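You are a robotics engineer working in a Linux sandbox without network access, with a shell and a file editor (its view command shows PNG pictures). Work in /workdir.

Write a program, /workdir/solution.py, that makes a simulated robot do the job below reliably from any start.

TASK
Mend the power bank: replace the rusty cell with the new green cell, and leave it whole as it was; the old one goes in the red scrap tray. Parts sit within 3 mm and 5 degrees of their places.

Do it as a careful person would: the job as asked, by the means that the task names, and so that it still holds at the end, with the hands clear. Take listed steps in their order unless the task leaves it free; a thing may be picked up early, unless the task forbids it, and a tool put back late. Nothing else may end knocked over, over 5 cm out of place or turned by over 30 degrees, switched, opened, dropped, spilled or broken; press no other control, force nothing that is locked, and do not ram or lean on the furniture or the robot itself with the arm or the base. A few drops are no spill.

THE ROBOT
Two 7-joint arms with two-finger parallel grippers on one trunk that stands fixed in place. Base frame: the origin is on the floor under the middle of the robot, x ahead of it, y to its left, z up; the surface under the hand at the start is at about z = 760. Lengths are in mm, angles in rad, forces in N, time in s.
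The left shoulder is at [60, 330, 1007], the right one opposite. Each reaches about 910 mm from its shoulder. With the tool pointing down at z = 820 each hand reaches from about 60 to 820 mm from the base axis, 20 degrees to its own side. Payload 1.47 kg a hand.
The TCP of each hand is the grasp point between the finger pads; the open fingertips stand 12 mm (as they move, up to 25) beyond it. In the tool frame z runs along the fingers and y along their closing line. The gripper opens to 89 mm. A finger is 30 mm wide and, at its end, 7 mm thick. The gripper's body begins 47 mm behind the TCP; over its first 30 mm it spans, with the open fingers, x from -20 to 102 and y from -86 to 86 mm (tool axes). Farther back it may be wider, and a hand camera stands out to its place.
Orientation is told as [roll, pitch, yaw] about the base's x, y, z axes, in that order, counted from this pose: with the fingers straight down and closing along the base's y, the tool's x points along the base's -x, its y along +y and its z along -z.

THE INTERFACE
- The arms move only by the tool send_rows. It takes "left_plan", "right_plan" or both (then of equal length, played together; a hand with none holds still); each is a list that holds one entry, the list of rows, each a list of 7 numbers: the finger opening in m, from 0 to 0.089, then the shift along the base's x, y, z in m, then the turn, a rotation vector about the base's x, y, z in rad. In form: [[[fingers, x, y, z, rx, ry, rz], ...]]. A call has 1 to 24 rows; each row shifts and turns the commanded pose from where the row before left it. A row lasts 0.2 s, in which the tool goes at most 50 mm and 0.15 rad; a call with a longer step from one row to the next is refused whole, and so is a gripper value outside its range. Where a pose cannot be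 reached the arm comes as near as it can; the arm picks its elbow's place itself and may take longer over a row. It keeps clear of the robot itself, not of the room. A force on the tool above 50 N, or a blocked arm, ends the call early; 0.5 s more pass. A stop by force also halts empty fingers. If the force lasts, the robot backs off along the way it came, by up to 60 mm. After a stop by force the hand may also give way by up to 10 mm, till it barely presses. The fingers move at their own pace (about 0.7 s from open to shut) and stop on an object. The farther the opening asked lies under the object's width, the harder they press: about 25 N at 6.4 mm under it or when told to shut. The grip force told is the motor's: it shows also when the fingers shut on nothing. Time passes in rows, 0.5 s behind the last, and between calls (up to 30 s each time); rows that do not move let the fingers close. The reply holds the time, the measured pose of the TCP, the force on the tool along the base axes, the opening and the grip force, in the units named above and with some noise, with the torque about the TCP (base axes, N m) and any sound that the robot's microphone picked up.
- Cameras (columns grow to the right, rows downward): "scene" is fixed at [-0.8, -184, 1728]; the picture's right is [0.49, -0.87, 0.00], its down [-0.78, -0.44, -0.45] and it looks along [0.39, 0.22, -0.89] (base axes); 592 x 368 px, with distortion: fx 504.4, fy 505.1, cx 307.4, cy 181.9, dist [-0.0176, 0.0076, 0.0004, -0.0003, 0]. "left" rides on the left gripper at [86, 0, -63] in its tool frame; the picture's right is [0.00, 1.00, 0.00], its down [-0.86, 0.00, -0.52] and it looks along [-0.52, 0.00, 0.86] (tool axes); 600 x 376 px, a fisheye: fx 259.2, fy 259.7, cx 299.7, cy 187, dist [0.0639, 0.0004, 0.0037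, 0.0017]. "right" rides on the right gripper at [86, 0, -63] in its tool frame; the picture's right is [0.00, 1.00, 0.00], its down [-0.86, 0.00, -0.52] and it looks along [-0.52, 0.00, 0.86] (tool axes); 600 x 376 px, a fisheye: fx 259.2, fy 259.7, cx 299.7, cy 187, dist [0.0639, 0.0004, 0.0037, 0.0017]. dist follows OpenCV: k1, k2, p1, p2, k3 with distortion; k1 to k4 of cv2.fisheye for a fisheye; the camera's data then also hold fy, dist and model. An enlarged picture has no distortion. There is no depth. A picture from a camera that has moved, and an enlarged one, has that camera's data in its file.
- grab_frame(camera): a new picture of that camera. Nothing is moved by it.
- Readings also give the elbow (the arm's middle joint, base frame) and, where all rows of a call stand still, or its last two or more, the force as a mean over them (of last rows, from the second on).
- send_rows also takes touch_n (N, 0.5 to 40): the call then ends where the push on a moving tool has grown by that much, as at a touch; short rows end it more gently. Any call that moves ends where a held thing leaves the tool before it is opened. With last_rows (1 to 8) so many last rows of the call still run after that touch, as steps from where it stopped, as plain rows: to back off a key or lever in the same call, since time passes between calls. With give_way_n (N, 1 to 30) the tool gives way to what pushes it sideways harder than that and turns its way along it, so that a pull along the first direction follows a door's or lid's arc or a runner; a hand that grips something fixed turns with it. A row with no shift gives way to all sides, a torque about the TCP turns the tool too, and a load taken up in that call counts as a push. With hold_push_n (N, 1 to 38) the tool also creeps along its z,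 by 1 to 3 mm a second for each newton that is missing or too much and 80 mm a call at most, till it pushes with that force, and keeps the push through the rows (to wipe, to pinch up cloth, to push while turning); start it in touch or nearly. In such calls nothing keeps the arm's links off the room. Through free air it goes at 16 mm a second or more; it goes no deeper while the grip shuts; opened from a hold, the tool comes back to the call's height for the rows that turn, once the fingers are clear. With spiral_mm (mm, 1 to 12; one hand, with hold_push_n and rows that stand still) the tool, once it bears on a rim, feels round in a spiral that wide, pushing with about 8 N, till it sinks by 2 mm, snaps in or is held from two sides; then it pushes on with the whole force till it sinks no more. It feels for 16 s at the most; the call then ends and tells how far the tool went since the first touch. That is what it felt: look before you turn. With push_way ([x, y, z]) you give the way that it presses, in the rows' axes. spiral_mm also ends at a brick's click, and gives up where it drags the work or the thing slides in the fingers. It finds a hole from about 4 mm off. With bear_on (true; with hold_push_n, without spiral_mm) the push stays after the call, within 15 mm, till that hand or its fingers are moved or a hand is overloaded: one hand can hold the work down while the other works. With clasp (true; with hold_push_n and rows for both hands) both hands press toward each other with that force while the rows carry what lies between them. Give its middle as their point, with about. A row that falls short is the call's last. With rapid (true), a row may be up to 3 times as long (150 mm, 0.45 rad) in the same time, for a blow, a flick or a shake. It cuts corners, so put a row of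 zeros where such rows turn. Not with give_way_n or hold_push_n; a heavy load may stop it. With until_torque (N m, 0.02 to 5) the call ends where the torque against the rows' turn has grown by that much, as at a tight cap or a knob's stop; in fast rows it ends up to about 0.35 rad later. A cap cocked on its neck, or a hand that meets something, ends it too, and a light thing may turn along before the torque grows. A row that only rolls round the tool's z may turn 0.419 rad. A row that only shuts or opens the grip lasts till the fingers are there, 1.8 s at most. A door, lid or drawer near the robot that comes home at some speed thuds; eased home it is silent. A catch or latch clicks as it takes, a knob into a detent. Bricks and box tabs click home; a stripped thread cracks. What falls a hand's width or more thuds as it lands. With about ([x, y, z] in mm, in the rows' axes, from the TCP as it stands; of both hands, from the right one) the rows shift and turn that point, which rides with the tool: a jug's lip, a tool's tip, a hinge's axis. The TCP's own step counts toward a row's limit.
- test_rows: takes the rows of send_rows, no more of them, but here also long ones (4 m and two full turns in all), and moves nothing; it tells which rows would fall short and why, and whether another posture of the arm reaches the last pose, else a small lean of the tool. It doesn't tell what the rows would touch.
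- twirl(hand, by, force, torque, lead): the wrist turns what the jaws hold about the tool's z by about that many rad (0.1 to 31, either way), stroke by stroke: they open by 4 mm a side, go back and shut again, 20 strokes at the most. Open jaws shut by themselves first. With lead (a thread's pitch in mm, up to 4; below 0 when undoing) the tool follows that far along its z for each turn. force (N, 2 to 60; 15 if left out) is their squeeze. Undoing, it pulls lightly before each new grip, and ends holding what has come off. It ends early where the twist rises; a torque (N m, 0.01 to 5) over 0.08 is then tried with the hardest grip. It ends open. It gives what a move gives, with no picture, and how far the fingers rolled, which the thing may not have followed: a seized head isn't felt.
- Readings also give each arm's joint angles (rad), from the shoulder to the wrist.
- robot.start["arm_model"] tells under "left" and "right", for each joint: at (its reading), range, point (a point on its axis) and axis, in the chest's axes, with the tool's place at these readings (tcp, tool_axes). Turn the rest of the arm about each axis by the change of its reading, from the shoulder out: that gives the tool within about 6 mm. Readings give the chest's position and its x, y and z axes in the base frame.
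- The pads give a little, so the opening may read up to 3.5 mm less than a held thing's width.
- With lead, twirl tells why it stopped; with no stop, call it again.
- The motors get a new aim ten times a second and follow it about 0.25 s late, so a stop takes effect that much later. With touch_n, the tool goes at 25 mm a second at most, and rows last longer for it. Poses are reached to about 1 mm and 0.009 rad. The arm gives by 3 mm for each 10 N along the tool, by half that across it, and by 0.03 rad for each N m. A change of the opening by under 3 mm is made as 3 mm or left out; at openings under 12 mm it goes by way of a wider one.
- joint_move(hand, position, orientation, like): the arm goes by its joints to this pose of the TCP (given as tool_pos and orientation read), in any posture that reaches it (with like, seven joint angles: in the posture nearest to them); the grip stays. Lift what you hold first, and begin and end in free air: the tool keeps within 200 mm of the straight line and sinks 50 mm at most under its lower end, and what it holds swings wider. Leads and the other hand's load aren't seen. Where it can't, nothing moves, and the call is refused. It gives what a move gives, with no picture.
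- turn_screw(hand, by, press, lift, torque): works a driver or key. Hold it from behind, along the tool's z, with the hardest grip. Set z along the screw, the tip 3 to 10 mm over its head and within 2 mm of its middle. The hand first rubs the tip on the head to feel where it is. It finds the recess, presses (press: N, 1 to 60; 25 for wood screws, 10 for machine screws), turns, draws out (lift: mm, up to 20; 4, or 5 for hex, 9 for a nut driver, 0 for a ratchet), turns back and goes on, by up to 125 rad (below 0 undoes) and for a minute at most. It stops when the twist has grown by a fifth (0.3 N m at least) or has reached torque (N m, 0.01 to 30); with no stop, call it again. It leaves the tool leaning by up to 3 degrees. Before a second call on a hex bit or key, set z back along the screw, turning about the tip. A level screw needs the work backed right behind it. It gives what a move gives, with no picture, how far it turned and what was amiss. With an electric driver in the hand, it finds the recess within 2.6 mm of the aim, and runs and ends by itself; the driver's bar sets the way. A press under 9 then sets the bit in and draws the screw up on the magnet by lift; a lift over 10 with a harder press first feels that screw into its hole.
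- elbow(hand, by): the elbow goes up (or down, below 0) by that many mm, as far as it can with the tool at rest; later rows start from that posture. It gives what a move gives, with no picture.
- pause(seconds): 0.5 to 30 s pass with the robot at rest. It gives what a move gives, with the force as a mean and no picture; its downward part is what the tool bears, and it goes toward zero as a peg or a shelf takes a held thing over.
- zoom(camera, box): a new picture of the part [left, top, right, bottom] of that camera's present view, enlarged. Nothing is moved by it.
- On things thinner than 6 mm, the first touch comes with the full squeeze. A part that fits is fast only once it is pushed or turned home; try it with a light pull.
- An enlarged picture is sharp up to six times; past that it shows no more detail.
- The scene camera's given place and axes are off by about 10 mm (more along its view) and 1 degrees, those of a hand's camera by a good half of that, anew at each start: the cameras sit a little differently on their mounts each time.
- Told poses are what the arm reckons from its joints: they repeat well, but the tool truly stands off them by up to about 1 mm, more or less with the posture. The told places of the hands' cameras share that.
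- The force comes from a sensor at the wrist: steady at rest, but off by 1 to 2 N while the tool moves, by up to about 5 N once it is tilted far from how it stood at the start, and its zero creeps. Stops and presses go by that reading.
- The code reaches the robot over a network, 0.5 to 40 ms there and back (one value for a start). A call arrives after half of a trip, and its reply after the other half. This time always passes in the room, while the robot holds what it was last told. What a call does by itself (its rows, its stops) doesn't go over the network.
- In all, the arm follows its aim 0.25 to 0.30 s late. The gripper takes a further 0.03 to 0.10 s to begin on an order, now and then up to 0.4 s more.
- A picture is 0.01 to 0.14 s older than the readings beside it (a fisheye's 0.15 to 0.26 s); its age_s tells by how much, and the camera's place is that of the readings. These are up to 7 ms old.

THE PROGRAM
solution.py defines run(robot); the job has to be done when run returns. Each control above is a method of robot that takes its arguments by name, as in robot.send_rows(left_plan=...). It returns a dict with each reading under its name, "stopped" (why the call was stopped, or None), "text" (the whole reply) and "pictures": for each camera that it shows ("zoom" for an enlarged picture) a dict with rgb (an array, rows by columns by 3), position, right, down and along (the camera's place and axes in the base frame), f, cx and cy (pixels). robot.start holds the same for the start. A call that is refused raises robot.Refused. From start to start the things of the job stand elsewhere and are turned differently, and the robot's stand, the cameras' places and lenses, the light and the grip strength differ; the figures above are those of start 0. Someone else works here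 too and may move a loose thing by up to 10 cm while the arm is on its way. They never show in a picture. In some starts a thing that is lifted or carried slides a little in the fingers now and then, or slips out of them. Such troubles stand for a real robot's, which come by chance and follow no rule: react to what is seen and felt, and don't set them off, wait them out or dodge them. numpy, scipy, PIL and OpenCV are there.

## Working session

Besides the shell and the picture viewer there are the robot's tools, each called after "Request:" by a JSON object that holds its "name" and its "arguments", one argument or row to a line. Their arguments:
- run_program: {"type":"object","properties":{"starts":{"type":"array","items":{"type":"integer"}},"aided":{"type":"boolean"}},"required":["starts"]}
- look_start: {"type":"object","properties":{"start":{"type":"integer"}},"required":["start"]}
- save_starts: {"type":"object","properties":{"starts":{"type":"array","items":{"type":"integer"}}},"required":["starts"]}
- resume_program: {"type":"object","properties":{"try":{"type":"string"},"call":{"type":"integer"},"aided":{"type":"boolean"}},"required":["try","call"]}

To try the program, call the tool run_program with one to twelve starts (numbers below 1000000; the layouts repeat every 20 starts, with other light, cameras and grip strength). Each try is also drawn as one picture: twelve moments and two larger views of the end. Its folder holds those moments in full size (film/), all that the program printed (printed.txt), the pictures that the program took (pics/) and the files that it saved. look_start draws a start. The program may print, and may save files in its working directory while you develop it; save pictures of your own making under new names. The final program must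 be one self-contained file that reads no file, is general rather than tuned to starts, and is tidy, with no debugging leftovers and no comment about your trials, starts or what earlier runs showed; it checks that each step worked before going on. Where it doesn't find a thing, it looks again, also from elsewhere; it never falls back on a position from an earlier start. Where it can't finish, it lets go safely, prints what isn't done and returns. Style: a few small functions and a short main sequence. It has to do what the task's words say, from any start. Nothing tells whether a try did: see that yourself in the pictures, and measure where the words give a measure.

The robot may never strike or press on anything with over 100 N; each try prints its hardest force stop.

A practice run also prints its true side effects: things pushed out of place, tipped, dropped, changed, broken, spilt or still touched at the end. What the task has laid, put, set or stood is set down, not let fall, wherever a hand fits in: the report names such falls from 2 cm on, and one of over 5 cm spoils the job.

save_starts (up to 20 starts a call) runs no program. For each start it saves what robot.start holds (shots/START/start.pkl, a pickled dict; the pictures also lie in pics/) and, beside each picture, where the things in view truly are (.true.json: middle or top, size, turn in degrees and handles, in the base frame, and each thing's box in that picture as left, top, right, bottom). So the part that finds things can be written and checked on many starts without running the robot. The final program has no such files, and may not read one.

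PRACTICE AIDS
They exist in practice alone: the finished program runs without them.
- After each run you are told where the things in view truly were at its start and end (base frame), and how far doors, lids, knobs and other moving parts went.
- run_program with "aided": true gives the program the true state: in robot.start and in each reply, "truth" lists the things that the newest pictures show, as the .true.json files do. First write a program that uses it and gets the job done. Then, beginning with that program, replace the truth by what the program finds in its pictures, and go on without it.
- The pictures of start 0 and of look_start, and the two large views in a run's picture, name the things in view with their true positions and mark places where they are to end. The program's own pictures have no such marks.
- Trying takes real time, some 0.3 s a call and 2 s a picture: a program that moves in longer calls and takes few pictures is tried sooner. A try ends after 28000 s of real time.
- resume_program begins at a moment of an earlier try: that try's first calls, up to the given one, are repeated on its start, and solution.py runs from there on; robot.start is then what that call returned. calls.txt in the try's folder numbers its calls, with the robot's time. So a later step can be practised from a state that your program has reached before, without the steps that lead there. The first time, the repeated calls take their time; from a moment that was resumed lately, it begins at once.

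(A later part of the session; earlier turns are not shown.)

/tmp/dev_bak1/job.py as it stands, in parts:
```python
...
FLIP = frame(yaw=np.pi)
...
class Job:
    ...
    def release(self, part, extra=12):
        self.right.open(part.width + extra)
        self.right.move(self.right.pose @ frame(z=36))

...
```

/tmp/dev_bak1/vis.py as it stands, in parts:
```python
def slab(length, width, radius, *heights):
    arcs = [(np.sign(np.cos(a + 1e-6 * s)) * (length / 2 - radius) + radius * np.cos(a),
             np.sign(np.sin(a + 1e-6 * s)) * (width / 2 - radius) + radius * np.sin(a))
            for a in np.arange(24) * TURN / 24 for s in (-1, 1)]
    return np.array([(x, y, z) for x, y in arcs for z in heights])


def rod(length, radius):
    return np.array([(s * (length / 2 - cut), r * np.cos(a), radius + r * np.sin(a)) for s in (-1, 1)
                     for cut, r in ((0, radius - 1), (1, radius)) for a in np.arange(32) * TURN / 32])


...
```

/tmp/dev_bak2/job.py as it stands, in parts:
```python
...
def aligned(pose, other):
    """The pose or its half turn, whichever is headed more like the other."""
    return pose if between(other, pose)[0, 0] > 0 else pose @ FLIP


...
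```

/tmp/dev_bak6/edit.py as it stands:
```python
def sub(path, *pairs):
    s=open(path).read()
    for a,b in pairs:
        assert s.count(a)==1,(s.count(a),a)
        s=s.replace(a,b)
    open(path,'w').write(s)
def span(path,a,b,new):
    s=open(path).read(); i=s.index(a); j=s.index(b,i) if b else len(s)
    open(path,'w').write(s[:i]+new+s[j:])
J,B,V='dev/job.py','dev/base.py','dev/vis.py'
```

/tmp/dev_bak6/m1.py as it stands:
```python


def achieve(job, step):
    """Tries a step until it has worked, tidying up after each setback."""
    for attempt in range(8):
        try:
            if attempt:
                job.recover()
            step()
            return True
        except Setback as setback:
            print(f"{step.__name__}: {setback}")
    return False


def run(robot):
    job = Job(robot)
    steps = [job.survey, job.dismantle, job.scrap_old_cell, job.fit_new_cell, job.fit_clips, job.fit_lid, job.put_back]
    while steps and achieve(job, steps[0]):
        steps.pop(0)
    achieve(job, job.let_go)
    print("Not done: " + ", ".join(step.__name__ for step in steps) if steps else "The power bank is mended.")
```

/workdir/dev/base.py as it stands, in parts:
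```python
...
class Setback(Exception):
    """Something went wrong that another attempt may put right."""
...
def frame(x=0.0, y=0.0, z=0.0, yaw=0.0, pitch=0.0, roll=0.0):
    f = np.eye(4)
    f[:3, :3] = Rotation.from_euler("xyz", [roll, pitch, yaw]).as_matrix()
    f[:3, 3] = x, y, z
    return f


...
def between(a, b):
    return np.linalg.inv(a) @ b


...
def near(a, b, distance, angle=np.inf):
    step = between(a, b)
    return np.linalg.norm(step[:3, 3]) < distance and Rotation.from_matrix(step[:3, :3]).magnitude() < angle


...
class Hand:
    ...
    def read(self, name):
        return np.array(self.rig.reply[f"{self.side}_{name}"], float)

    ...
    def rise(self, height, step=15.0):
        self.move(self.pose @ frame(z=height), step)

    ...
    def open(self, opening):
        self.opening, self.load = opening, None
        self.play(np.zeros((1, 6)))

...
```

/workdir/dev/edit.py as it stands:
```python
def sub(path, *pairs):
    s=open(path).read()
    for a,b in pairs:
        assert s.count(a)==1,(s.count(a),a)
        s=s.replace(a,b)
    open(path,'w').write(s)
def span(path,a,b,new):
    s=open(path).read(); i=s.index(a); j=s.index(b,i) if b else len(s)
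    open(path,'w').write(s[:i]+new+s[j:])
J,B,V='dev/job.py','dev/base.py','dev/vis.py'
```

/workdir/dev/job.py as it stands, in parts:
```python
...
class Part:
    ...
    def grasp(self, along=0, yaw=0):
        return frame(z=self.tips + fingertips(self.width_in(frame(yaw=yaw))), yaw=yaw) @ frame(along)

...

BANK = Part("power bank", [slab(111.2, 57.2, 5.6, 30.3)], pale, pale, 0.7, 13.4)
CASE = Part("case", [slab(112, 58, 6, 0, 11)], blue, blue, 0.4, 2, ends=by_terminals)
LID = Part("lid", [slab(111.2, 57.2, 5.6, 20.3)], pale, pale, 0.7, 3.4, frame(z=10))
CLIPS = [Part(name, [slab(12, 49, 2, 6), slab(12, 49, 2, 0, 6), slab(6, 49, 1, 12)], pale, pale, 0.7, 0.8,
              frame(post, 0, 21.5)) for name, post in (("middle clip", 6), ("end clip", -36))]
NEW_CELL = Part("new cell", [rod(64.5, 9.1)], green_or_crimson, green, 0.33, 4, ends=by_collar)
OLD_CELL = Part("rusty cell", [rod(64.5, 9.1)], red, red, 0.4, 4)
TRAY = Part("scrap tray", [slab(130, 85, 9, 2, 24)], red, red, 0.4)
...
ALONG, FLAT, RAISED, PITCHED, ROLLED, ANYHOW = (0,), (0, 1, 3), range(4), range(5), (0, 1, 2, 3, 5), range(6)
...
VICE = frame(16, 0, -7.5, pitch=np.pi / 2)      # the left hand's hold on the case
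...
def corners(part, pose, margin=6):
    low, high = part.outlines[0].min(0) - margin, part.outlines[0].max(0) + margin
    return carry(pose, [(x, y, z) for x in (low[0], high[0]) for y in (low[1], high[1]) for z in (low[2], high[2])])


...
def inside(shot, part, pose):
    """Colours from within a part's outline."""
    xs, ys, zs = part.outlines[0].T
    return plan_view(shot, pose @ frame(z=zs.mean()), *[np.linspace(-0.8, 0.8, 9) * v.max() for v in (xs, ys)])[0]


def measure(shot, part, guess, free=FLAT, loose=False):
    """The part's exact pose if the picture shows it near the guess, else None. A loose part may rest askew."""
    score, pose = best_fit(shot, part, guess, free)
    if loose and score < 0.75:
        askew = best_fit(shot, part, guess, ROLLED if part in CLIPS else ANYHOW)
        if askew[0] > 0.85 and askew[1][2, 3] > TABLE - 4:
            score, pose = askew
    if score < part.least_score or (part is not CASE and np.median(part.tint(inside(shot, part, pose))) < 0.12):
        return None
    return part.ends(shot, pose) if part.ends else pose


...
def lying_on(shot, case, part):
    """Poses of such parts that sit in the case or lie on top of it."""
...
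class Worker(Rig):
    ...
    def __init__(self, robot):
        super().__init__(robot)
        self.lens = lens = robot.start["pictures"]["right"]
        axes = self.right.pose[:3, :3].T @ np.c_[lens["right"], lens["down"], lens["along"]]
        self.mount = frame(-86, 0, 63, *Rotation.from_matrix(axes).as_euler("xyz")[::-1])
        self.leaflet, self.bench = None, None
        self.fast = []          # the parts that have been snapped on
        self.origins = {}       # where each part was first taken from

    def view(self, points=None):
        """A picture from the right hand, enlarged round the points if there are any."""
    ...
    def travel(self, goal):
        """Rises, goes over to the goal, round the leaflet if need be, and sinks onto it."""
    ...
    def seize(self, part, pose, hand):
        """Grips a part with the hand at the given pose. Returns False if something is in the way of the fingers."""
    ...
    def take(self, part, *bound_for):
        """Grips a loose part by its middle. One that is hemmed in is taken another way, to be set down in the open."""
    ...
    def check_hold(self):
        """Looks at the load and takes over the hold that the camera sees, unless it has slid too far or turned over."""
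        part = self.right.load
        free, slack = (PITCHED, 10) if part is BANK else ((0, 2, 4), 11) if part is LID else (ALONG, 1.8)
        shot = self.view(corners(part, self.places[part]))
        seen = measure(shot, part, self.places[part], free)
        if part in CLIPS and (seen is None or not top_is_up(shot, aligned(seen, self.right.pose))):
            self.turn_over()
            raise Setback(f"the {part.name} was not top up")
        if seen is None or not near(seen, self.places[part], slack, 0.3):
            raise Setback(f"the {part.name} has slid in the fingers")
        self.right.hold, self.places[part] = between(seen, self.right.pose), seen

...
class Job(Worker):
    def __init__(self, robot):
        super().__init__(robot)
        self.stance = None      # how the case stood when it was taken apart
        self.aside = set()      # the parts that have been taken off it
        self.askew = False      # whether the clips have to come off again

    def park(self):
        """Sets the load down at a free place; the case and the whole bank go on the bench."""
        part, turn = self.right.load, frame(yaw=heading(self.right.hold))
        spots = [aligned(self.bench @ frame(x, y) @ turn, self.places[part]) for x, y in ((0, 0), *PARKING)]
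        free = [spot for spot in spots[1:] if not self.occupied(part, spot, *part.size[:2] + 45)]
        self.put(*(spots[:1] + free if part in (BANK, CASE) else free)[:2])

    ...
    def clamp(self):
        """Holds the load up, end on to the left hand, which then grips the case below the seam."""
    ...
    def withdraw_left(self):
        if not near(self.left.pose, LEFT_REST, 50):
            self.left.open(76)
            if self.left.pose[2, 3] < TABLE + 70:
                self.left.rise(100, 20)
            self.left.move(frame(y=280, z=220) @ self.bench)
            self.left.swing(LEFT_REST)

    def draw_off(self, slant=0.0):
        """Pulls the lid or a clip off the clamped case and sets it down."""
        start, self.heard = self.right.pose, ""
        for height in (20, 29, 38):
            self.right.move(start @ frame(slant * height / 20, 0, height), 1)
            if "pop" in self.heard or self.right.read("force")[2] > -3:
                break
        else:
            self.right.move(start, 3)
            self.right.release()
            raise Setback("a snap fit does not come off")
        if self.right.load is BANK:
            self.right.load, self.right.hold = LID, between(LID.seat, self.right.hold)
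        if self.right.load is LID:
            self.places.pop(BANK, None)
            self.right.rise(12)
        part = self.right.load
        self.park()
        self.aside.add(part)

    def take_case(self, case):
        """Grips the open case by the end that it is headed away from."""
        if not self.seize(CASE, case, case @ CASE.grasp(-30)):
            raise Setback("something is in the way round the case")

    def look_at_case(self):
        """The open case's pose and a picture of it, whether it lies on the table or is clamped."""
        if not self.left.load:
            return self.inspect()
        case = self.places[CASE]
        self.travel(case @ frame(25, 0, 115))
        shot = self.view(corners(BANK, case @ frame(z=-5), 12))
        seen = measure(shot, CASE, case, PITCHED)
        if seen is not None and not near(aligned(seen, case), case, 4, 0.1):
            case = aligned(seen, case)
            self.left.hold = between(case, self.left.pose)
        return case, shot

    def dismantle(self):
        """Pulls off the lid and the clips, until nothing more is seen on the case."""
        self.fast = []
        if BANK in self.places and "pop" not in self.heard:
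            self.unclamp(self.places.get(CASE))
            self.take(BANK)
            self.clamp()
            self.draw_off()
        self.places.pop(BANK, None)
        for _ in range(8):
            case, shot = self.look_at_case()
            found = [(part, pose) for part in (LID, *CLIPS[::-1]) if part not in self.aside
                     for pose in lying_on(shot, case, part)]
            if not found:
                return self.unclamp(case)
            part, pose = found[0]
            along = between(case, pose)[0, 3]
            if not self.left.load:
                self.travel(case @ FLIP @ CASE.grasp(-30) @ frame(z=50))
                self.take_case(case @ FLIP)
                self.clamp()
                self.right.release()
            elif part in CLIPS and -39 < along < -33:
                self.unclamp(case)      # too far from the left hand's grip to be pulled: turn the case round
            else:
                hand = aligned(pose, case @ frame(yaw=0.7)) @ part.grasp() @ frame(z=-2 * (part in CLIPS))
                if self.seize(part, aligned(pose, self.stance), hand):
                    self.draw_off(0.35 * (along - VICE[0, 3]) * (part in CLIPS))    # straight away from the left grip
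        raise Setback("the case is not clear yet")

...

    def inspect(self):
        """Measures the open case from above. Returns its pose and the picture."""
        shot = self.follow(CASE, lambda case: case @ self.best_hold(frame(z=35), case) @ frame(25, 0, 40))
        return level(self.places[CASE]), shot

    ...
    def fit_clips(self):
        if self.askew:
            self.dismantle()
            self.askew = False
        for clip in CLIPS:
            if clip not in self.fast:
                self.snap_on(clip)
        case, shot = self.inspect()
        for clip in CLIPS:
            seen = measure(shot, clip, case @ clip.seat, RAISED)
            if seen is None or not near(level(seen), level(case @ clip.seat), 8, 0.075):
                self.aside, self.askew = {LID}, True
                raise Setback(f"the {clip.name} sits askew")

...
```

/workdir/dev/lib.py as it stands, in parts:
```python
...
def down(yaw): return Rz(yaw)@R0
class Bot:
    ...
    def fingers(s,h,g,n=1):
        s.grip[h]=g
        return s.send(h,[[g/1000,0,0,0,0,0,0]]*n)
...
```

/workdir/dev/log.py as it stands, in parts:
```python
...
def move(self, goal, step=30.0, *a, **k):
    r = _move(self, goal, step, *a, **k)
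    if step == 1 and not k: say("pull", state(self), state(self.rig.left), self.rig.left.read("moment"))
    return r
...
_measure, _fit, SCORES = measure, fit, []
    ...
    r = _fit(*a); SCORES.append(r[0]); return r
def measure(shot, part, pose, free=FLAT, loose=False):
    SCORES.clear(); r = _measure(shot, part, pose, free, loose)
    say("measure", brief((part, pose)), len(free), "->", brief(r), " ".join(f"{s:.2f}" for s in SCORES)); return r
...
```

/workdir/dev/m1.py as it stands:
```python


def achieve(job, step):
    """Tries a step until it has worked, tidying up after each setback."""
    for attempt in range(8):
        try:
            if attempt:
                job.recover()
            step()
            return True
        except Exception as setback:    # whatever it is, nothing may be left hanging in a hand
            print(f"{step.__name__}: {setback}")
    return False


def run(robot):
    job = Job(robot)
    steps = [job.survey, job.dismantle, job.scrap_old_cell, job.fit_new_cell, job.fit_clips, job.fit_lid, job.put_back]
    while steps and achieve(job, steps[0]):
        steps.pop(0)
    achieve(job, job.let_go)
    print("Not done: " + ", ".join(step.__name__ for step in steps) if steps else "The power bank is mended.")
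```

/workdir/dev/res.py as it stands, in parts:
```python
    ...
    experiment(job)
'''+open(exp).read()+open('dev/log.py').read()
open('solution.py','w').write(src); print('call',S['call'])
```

```bash
cd /workdir && python - <<'E'
exec(open('dev/edit.py').read())
sub(J,('BANK = Part("power bank", [slab(111.2, 57.2, 5.6, 30.3)], pale, pale, 0.7, 13.4)','BANK = Part("power bank", [slab(111.2, 57.2, 5.6, 30.3), slab(111.2, 57.2, 5.6, 10, 30.3)], pale, pale, 0.7, 13.4)'),
('LID = Part("lid", [slab(111.2, 57.2, 5.6, 20.3)], pale, pale, 0.7, 3.4, frame(z=10))','LID = Part("lid", [slab(111.2, 57.2, 5.6, 20.3), slab(111.2, 57.2, 5.6, 0, 20.3)], pale, pale, 0.7, 3.4, frame(z=10))'),
('[rod(64.5, 9.1)], red, red, 0.4, 4)','[rod(64.5, 9.1)], red, rusty, 0.4, 4)'),
("        free, slack = (PITCHED, 10) if part is BANK else ((0, 2, 4), 11) if part is LID else (ALONG, 1.8)\n",
 "        free, slack = (PITCHED, 11) if part in (BANK, LID) else (ALONG, 1.8)\n"),
("        seen = measure(shot, part, self.places[part], free)\n        if part in CLIPS and (seen","        seen = measure(shot, part, self.places[part], free, in_view=0.8)\n        if part in CLIPS and (seen"),
("def measure(shot, part, guess, free=FLAT, loose=False):","def measure(shot, part, guess, free=FLAT, loose=False, in_view=1.0):"),
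("    if score < part.least_score or (part is not CASE and np.median(part.tint(inside(shot, part, pose))) < 0.12):\n        return None\n",
 "    filled = part is CASE or np.median(part.tint(inside(shot, part, pose))) >= 0.12\n    if score < part.least_score * in_view or not filled:\n        return None\n"),
("        self.fast = []          # the parts that have been snapped on\n","        self.fast = [*CLIPS, LID]       # the parts that are snapped on the case, the topmost last\n"),
("        self.origins = {}       # where","        self.origins = {}               # where"),
("        self.aside = set()      # the parts that have been taken off it\n",""),
("                self.aside, self.askew = {LID}, True\n","                self.askew = True\n"),
("        self.unclamp(self.places.get(CASE))\n        self.right.rise(60)","        self.unclamp()\n        self.right.rise(60)"))
span(J,"    def draw_off(self","    def inspect(self",'''    def take_case(self, case):
        """Grips the open case by the end that it is headed away from."""
        if not self.seize(CASE, case, case @ CASE.grasp(-30)):
            raise Setback("something is in the way round the case")

    def unclamp(self):
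        """Takes the case from the left hand, if it is there, and sets it down."""
        if self.left.load:
            self.right.opening = 71
            self.travel(self.places[CASE] @ frame(25, 0, 115))
            self.take_case(self.places[CASE])
            self.left.open(76)
            self.left.rise(100, 20)
            self.park()
            self.withdraw_left()

    def lay_aside(self):
        self.park()
        self.fast.pop()
        self.heard = ""

    def draw_off(self, slant=0.0):
        """Pulls the lid or a clip off the clamped case and sets it down."""
        start, self.heard = self.right.pose, ""
        for height in (20, 29, 38):
            self.right.move(start @ frame(slant * height / 20, 0, height), 1)
            if "pop" in self.heard or self.right.read("force")[2] > -3:
                break
        else:
            self.right.move(start, 3)
            self.right.release()
            raise Setback("a snap fit does not come off")
        if self.right.load is LID:
            self.right.rise(12)
        self.lay_aside()

    def pull_lid(self):
        self.unclamp()
        self.take(BANK)
        self.clamp()
        del self.places[BANK]
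        self.right.load, self.right.hold = LID, between(LID.seat, self.right.hold)
        self.draw_off()

    def look_at_vice(self):
        """A picture of the clamped case. Takes over the case's pose from it if that has swivelled in the fingers."""
        case = self.places[CASE]
        self.travel(case @ frame(25, 0, 115))
        shot = self.view(corners(BANK, case @ frame(z=-5), 12))
        seen = measure(shot, CASE, case, PITCHED)
        if seen is not None and not near(aligned(seen, case), case, 4, 0.1):
            self.places[CASE] = aligned(seen, case)
            self.left.hold = between(self.places[CASE], self.left.pose)
        return shot

    def pull_clip(self, clip):
        """Pulls a clip off, or puts the case down if it has to be clamped anew for that."""
        if not self.left.load:
            case = self.inspect()[0] @ FLIP
            self.travel(case @ CASE.grasp(-30) @ frame(z=50))
            self.take_case(case)
            self.clamp()
            self.right.release()
        shot, case = self.look_at_vice(), self.places[CASE]
        poses = lying_on(shot, case, clip)
        lever = between(case, poses[0])[0, 3] - VICE[0, 3] if poses else -np.inf
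        if lever < -45:         # not seen, or so far from the left hand that the case would swivel
            return self.unclamp()
        hand = aligned(poses[0], case @ frame(yaw=0.7)) @ clip.grasp() @ frame(z=-2)
        if self.seize(clip, aligned(poses[0], self.stance), hand):
            self.draw_off(0.35 * lever)

    def dismantle(self):
        """Takes off the lid and the clips. One that has popped off and then got away is gathered on the table."""
        for _ in range(8):
            if not self.fast:
                return self.unclamp()
            if "pop" in self.heard:
                self.unclamp()
                self.take(self.fast[-1])
                self.lay_aside()
            elif LID in self.fast:
                self.pull_lid()
            else:
                self.pull_clip(self.fast[-1])
        raise Setback("the case is not clear yet")

''')
sub('dev/log.py',("def measure(shot, part, pose, free=FLAT, loose=False):\n    SCORES.clear(); r = _measure(shot, part, pose, free, loose)","def measure(shot, part, pose, free=FLAT, loose=False, in_view=1.0):\n    SCORES.clear(); r = _measure(shot, part, pose, free, loose, in_view)"))
E
grep -n "aside\b" dev/job.py | head; awk 'length>120{print FILENAME":"FNR": "$0}' dev/job.py; grep -n "outlines\[" dev/job.py dev/vis.py | cut -c1-150
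```

```text
54:# Where parts are laid aside, counted from the bench: the free place on the table where the case is worked on
476:    def lay_aside(self):
494:        self.lay_aside()
540:                self.lay_aside()
600:        def go(along, aside):
601:            shift = frame(*case[:3, :2] @ [along, aside] + [0, 0, TABLE + CARRY - seat[2, 3]])
614:        for along, aside in ((ends[1], -90), (ends[1], 0), (0, 0)):
615:            go(along, aside)
dev/job.py:18:        return np.ptp(self.outlines[0], axis=0)
dev/job.py:66:    low, high = part.outlines[0].min(0) - margin, part.outlines[0].max(0) + margin
dev/job.py:81:    outlines = part.outlines[:2] if 2 in free else part.outlines      # a clip stands on edge on the table only
dev/job.py:90:    xs, ys, zs = part.outlines[0].T
dev/job.py:233:            views.append((tangents(shot, carry(pose, BANK.outlines[0]), pale, 2), shot.camera))
dev/job.py:240:            return np.concatenate([gaps(planes, camera @ shift, pose, BANK.outlines[0]) for planes, camera in views])
dev/job.py:389:        bottom = carry(pose, self.right.load.outlines[0] * [1, 0, 0])[:, 2].min()
dev/job.py:653:        top = level(aligned(self.places[part], self.right.pose)) @ frame(z=part.seat[2, 3] + part.outlines[0][0, 2])
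dev/vis.py:66:    rgb, grid = plan_view(shot, plane @ frame(z=part.outlines[0][:, 2].mean()), xs, ys)
```

```bash
cd /workdir && ls dev runs | tail -80 && wc -l dev/base.py dev/vis.py dev/job.py dev/m1.py && cat dev/base.py
```

```text
036_start29
036_start39
036_start40
036_start41
036_start42
036_start43
036_start44
037_start22
037_start45
037_start46
037_start47
037_start48
037_start49
038_start45
038_start47
038_start48
039_start50
039_start51
039_start52
039_start53
039_start54
039_start55
039_start56
039_start57
039_start58
039_start59
039_start60
039_start61
040_start0
040_start10
040_start12
040_start14
040_start2
040_start4
040_start6
040_start8
041_start18
041_start3
042_start18
043_start18
044_start18
045_start18
046_start18
047_start18
048_start18
049_start18
050_start18
051_start62
051_start63
051_start64
051_start65
051_start66
051_start67
051_start68
051_start69
051_start70
051_start71
052_start72
052_start73
052_start74
052_start75
052_start76
052_start77
052_start78
052_start79
053_start18
054_start80
054_start81
054_start82
054_start83
054_start84
054_start85
054_start86
054_start87
055_start80
055_start81
055_start82
055_start83
055_start84
055_start85
  202 dev/base.py
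  155 dev/vis.py
  714 dev/job.py
   22 dev/m1.py
 1093 total
"""Mends the power bank. The right hand looks and works; the left hand is a vice while the snap fits are pulled off.

Lengths are in mm. A pose is a 4 x 4 matrix. A part's frame lies in the middle of its underside; a hand's frame lies at
its TCP, with z up the fingers and x away from the camera. A hold is the hand's pose in the frame of a part.
"""
from collections import namedtuple
from contextlib import suppress
from dataclasses import dataclass

import cv2
import numpy as np
from scipy.ndimage import gaussian_filter1d
from scipy.optimize import least_squares
from scipy.spatial import ConvexHull
from scipy.spatial.transform import Rotation

TABLE = 760.0
TURN = 2 * np.pi
FLIP = np.diag([-1.0, -1.0, 1.0, 1.0])


class Setback(Exception):
    """Something went wrong that another attempt may put right."""


# Geometry

def frame(x=0.0, y=0.0, z=0.0, yaw=0.0, pitch=0.0, roll=0.0):
    f = np.eye(4)
    f[:3, :3] = Rotation.from_euler("xyz", [roll, pitch, yaw]).as_matrix()
    f[:3, 3] = x, y, z
    return f


def carry(f, points):
    return np.asarray(points, float) @ f[:3, :3].T + f[:3, 3]


def between(a, b):
    return np.linalg.inv(a) @ b


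def heading(f):
    return np.arctan2(-f[0, 1], f[1, 1])


def wrap(angle):
    return (angle + np.pi) % TURN - np.pi


def near(a, b, distance, angle=np.inf):
    step = between(a, b)
    return np.linalg.norm(step[:3, 3]) < distance and Rotation.from_matrix(step[:3, :3]).magnitude() < angle


def level(pose):
    return frame(*pose[:2, 3], TABLE, heading(pose))


def aligned(pose, other):
    """The pose or its half turn, whichever is headed more like the other."""
    return pose if between(other, pose)[0, 0] > 0 else pose @ FLIP


def overlap(*rectangles):
    """Whether two rectangles, each a pose with a length and a width, overlap as seen from above."""
    boxes = [(tuple(pose[:2, 3]), (length, width), np.degrees(heading(pose))) for pose, length, width in rectangles]
    return bool(cv2.rotatedRectangleIntersection(*boxes)[0])


def slab(length, width, radius, *heights):
    """Points round a rectangle with rounded corners, at each of the heights."""
    arcs = [(np.sign(np.cos(a + 1e-6 * s)) * (length / 2 - radius) + radius * np.cos(a),
             np.sign(np.sin(a + 1e-6 * s)) * (width / 2 - radius) + radius * np.sin(a))
            for a in np.arange(24) * TURN / 24 for s in (-1, 1)]
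    return np.array([(x, y, z) for x, y in arcs for z in heights])


def rod(length, radius):
    """Points round both ends of a cylinder that lies along x."""
    return np.array([(s * (length / 2 - cut), r * np.cos(a), radius + r * np.sin(a)) for s in (-1, 1)
                     for cut, r in ((0, radius - 1), (1, radius)) for a in np.arange(32) * TURN / 32])


# The robot

class Hand:
    def __init__(self, rig, side):
        self.rig, self.side, self.sign = rig, side, 1 if side == "left" else -1
        self.opening, self.load, self.hold, self.width = 88.0, None, None, 0

    def read(self, name):
        return np.array(self.rig.reply[f"{self.side}_{name}"], float)

    @property
    def pose(self):
        return frame(*self.read("tool_pos"), *self.read("orientation")[::-1])

    def from_shoulder(self, pose):
        """The distance and the bearing of a pose."""
        x, y = pose[:2, 3] - [60, 330 * self.sign]
        return np.hypot(x, y), np.arctan2(y, x)

    def twist(self, pose):
        """The wrist's turn at a pose; its stop lies at 0 and at a full turn."""
        return (heading(pose) - self.from_shoulder(pose)[1]) % TURN

    def turn_to(self, goal):
        """The turn to the goal's heading that keeps off the wrist's stop."""
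        now = np.pi + self.sign * self.read("joint angles")[6]
        rough = self.twist(goal) - now + self.from_shoulder(goal)[1] - self.from_shoulder(self.pose)[1]
        return rough + wrap(heading(goal) - heading(self.pose) - rough)

    def play(self, steps, **options):
        rows = [[self.opening / 1000, *map(float, step)] for step in steps]
        for first in range(0, len(rows), 24):
            plan = {f"{self.side}_plan": [rows[first:first + 24]]}
            stopped = self.rig.call("send_rows", **plan, **options)["stopped"]
            if stopped:
                return stopped
        return None

    def move(self, goal, step=30.0, turn=None, **options):
        """Goes straight to the goal. Returns why it was stopped, or None."""
        start = self.pose
        turn = wrap(heading(goal) - heading(start)) if turn is None else turn
        lean = [Rotation.from_matrix((frame(yaw=-heading(f)) @ f)[:3, :3]) for f in (start, goal)]
        tilt = (lean[1] * lean[0].inv()).as_rotvec()
        shift = goal[:3, 3] - start[:3, 3]
        n = int(max(np.linalg.norm(shift) / step, (abs(turn) + np.linalg.norm(tilt)) / 0.14)) + 1
        way = [Rotation.from_rotvec([0, 0, heading(start) + turn * t]) * Rotation.from_rotvec(tilt * t) * lean[0]
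               for t in np.linspace(0, 1, n + 1)]
        return self.play([[*shift / n / 1000, *(b * a.inv()).as_rotvec()] for a, b in zip(way, way[1:])], **options)

    def swing(self, goal):
        stopped = self.move(goal, 20 if self.load else 35, self.turn_to(goal))
        if stopped and not near(self.pose, goal, 8, 0.1):
            raise Setback(stopped)

    def rise(self, height, step=15.0):
        self.move(self.pose @ frame(z=height), step)

    def feel(self, goal, force=2.5):
        """Creeps down to the goal, trying twice where it is stopped. Returns how far short of the goal it got."""
        for attempt in range(5):
            before = self.pose
            if not self.move(goal, 4, touch_n=force) or (attempt and near(before, self.pose, 1)):
                break
        return between(goal, self.pose)[2, 3]

    def press(self, goal, force):
        self.move(goal, max(1, np.linalg.norm(between(goal, self.pose)[:3, 3]) / 23), touch_n=force)

    def rest(self):
        self.play(np.zeros((2, 6)))

    def settle(self, goal):
        for _ in range(4):
            self.move(goal, 15)
            if near(self.pose, goal, 0.45, 0.008):
                return

    def open(self, opening):
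        self.opening, self.load = opening, None
        self.play(np.zeros((1, 6)))

    def grip(self, part, pose):
        """Shuts the fingers on a part, and opens them again if they hold something of another width."""
        self.width = part.width_in(between(pose, self.pose))
        self.open(12 if 15 < self.width < 25 else 0)
        if abs(self.read("opening") - self.width) > 3:
            self.open(min(max(self.width, self.read("opening")) + 9, 89))
            raise Setback(f"the {part.name} is not between the fingers")
        self.load, self.hold, self.rig.places[part] = part, between(pose, self.pose), pose

    def release(self, margin=12):
        self.open(self.width + margin)
        self.rise(36)


class Rig:
    """The robot with its newest readings, the sounds that it has picked up, and the last known pose of each part."""

    def __init__(self, robot):
        self.robot, self.reply, self.heard, self.places = robot, robot.start, "", {}
        self.right, self.left = Hand(self, "right"), Hand(self, "left")

    def call(self, control, **arguments):
        """Uses one of the robot's controls, and keeps track of what the hands hold."""
        try:
            self.reply = {**self.reply, **getattr(self.robot, control)(**arguments)}
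        except self.robot.Refused as refusal:
            raise Setback(f"refused: {refusal}") from refusal
        self.heard += "".join(line for line in self.reply["text"].splitlines() if line.startswith("heard"))
        for hand in (self.right, self.left):
            if hand.load:
                self.places[hand.load] = hand.pose @ np.linalg.inv(hand.hold)
                if hand.read("opening") < hand.width - 4.5:
                    part, hand.load = hand.load, None
                    self.places[part] = level(self.places[part])
                    raise Setback(f"the {part.name} slipped out of the fingers")
        return self.reply
```

```bash
cd /workdir && cat dev/vis.py
```

```text
# Pictures

Shot = namedtuple("Shot", "picture camera")


def pale(rgb):
    return (np.maximum(1.3 * rgb.min(-1) - 0.3 * rgb.max(-1), 0) / 200) ** 2


def blue(rgb):
    return 2 * (rgb[..., 2] - rgb[..., :2].max(-1)) / (rgb.max(-1) + 40)


def green(rgb):
    return 2 * (rgb[..., 1] - rgb[..., ::2].max(-1)) / (rgb.max(-1) + 40)


def red(rgb):
    return 1.5 * (rgb[..., 0] - rgb[..., 1:].max(-1)) / (rgb.max(-1) + 40)


def rusty(rgb):
    return np.minimum(red(rgb), 3 * (rgb[..., 1] - rgb[..., 2]) / (rgb.max(-1) + 40))


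def crimson(rgb):
    return red(rgb) - np.maximum(rusty(rgb), 0)


def green_or_crimson(rgb):
    return np.maximum(green(rgb), crimson(rgb)).clip(0)


def pixels(picture, rays):
    """Pixel coordinates of directions given in the camera's axes."""
    x, y, z = np.moveaxis(rays, -1, 0)
    if picture.get("model") == "fisheye":
        radius = np.hypot(x, y) + 1e-9
        angle = np.arctan2(radius, z)
        scale = angle * np.polyval([*picture["dist"][::-1], 1], angle ** 2) / radius
    else:
        scale = 1 / np.maximum(z, 1e-6)
    return np.stack([picture["f"] * x * scale + picture["cx"],
                     picture.get("fy", picture["f"]) * y * scale + picture["cy"]], -1).astype(np.float32)


def plan_view(shot, plane, xs, ys):
    """The picture redrawn on a grid in a plane, and the grid."""
    grid = np.dstack(np.meshgrid(xs, ys, [0.0], indexing="ij"))
    at = pixels(shot.picture, carry(between(shot.camera, plane), grid))
    rgb = cv2.remap(shot.picture["rgb"].astype(np.float32), at, None, cv2.INTER_LINEAR)
    return rgb, grid[..., :2].astype(np.float32)


def blobs(mask, grid):
    """The grid's points in each patch of the mask, the largest patch first."""
    count, labels, stats, _ = cv2.connectedComponentsWithStats(mask.astype(np.uint8))
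    return [grid[labels == k] for k in sorted(range(1, count), key=lambda k: -stats[k, 4]) if stats[k, 4] > 60]


def guesses(shot, part, plane, xs, ys):
    """Rough poses of the patches that have the colour and size of a part lying on the plane."""
    size, sides = part.size, np.sort(part.size[:2])
    rgb, grid = plan_view(shot, plane @ frame(z=part.outlines[0][:, 2].mean()), xs, ys)
    strength = cv2.GaussianBlur(part.tint(rgb), (0, 0), 0.8)
    found = []
    for least in (0.25, 0.45, 0.7, 1.1, 0.12):
        for blob in blobs(strength > least, grid):
            (x, y), (a, b), angle = cv2.minAreaRect(blob)
            extra = np.sort([a, b]) - sides
            guess = plane @ frame(x, y, 0, np.radians(angle + 90 * ((a > b) != (size[0] > size[1]))))
            if np.all((extra > -0.3 * sides) & (extra < 12 + size[2])) and not any(near(guess, g, 2) for g in found):
                found.append(guess)
    return found


def tangents(shot, points, colour, reach):
    """Planes through the camera that graze a convex thing, sought within reach of where its outline should be."""
    local = carry(np.linalg.inv(shot.camera), points)
    depth = local[:, 2].mean()
    flat = local[:, :2] / np.maximum(local[:, 2:], 1) * depth
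    hull = flat[ConvexHull(flat, qhull_options="QJ").vertices]
    sides = np.roll(hull, -1, 0) - hull
    lengths = np.linalg.norm(sides, axis=1)
    walk = (np.arange(160) + 0.5) / 160 * lengths.sum()
    side = np.searchsorted(np.cumsum(lengths), walk)
    along = sides[side] / lengths[side, None]
    spots = hull[side] + along * (walk - np.cumsum(lengths)[side] + lengths[side])[:, None]
    out = along[:, ::-1] * [1, -1]
    offsets = np.linspace(-reach, reach, 121)
    blur = max(0.8 * depth / shot.picture["f"], 0.15)
    rgb, profile = shot.picture["rgb"].astype(np.float32), 0
    for slide in (-1.5 * blur, 0, 1.5 * blur):
        grid = (spots + slide * along)[:, None] + offsets[:, None] * out[:, None]
        at = pixels(shot.picture, np.dstack([grid, np.full(grid.shape[:2], depth)]))
        profile = profile + cv2.remap(rgb, at, None, cv2.INTER_LINEAR, borderMode=cv2.BORDER_REPLICATE) / 3
    sigma = blur / (reach / 60)
    fall = -gaussian_filter1d(colour(profile), sigma, order=1, mode="nearest") * sigma
    best = fall.argmax(1)
    found = (fall.max(1) > 0.025) & (best > 0) & (best < 120)
    planes = np.c_[out, -((spots * out).sum(1) + offsets[best]) / depth][found]
    return planes / np.linalg.norm(planes, axis=1, keepdims=True)


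def gaps(planes, camera, pose, outline):
    """How far an outline at this pose stands out beyond each of the grazing planes."""
    return (carry(between(camera, pose), outline) @ planes.T).max(0)


def fit(shot, outline, colour, pose, free, reaches):
    """The share of an outline that can be laid on edges in the picture, and the pose that does it."""
    def moved(values):
        change = np.zeros(6)
        change[list(free)] = values
        return pose @ frame(*change[:3], *change[3:] / 50)

    for reach in reaches:
        planes = tangents(shot, carry(pose, outline), colour, reach)
        if len(planes) < 30:
            return 0.0, pose
        best = least_squares(lambda v: np.r_[gaps(planes, shot.camera, moved(v), outline), 0.02 * v],
                             np.zeros(len(free)), loss="cauchy", f_scale=reach / 6)
        pose = moved(best.x)
    pixel = np.linalg.norm(pose[:3, 3] - shot.camera[:3, 3]) / shot.picture["f"]
    return np.sum(np.abs(best.fun[:len(planes)]) < 0.4 + pixel) / 160, pose


def by_terminals(shot, case):
    """The case's pose, headed to the end that has the red terminals."""
    def redness(way):
        return crimson(plan_view(shot, way @ frame(z=19), [13, 21], [-14.5, 14.5])[0]).mean()
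    return max(case, case @ FLIP, key=redness)


def by_collar(shot, cell):
    """A cell's pose, headed to its red end and placed by the line where the green ends."""
    xs, found = np.arange(8, 42, 0.2), []
    for way in (cell, cell @ FLIP):
        rgb = np.hstack([plan_view(shot, way @ frame(z=9.1 + 9.1 * np.cos(a)), xs, [9.1 * np.sin(a)])[0]
                         for a in np.linspace(-0.7, 0.7, 7)])
        sleeve, collar = [np.convolve(hue(rgb).clip(0, 0.4).mean(1), np.ones(20), "valid") for hue in (green, crimson)]
        match = sleeve[:-20] + collar[20:] + np.minimum(sleeve[:-20], collar[20:])
        found.append((match.max(), way @ frame((xs[match.argmax() + 20] - 23.3) * (match.max() > 12))))
    return max(found, key=lambda result: result[0])[1]


def top_is_up(shot, clip):
    """Whether a clip, seen across its width, shows the sharp rim of its hole: the underside's is bevelled."""
    grey = plan_view(shot, clip @ frame(z=6), np.arange(-1, 8, 0.05), np.linspace(-2.5, 2.5, 11))[0].min(-1).mean(1)
    slope = gaussian_filter1d(grey / grey.max(), 3, order=1, mode="nearest") * 20
    edge = 110 + slope[110:].argmin()
    rises = slope[edge - 40:edge - 100:-1]
    return rises.max() > 0.12 and abs(2 + 0.05 * rises.argmax() - 3.4) < 0.5
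```

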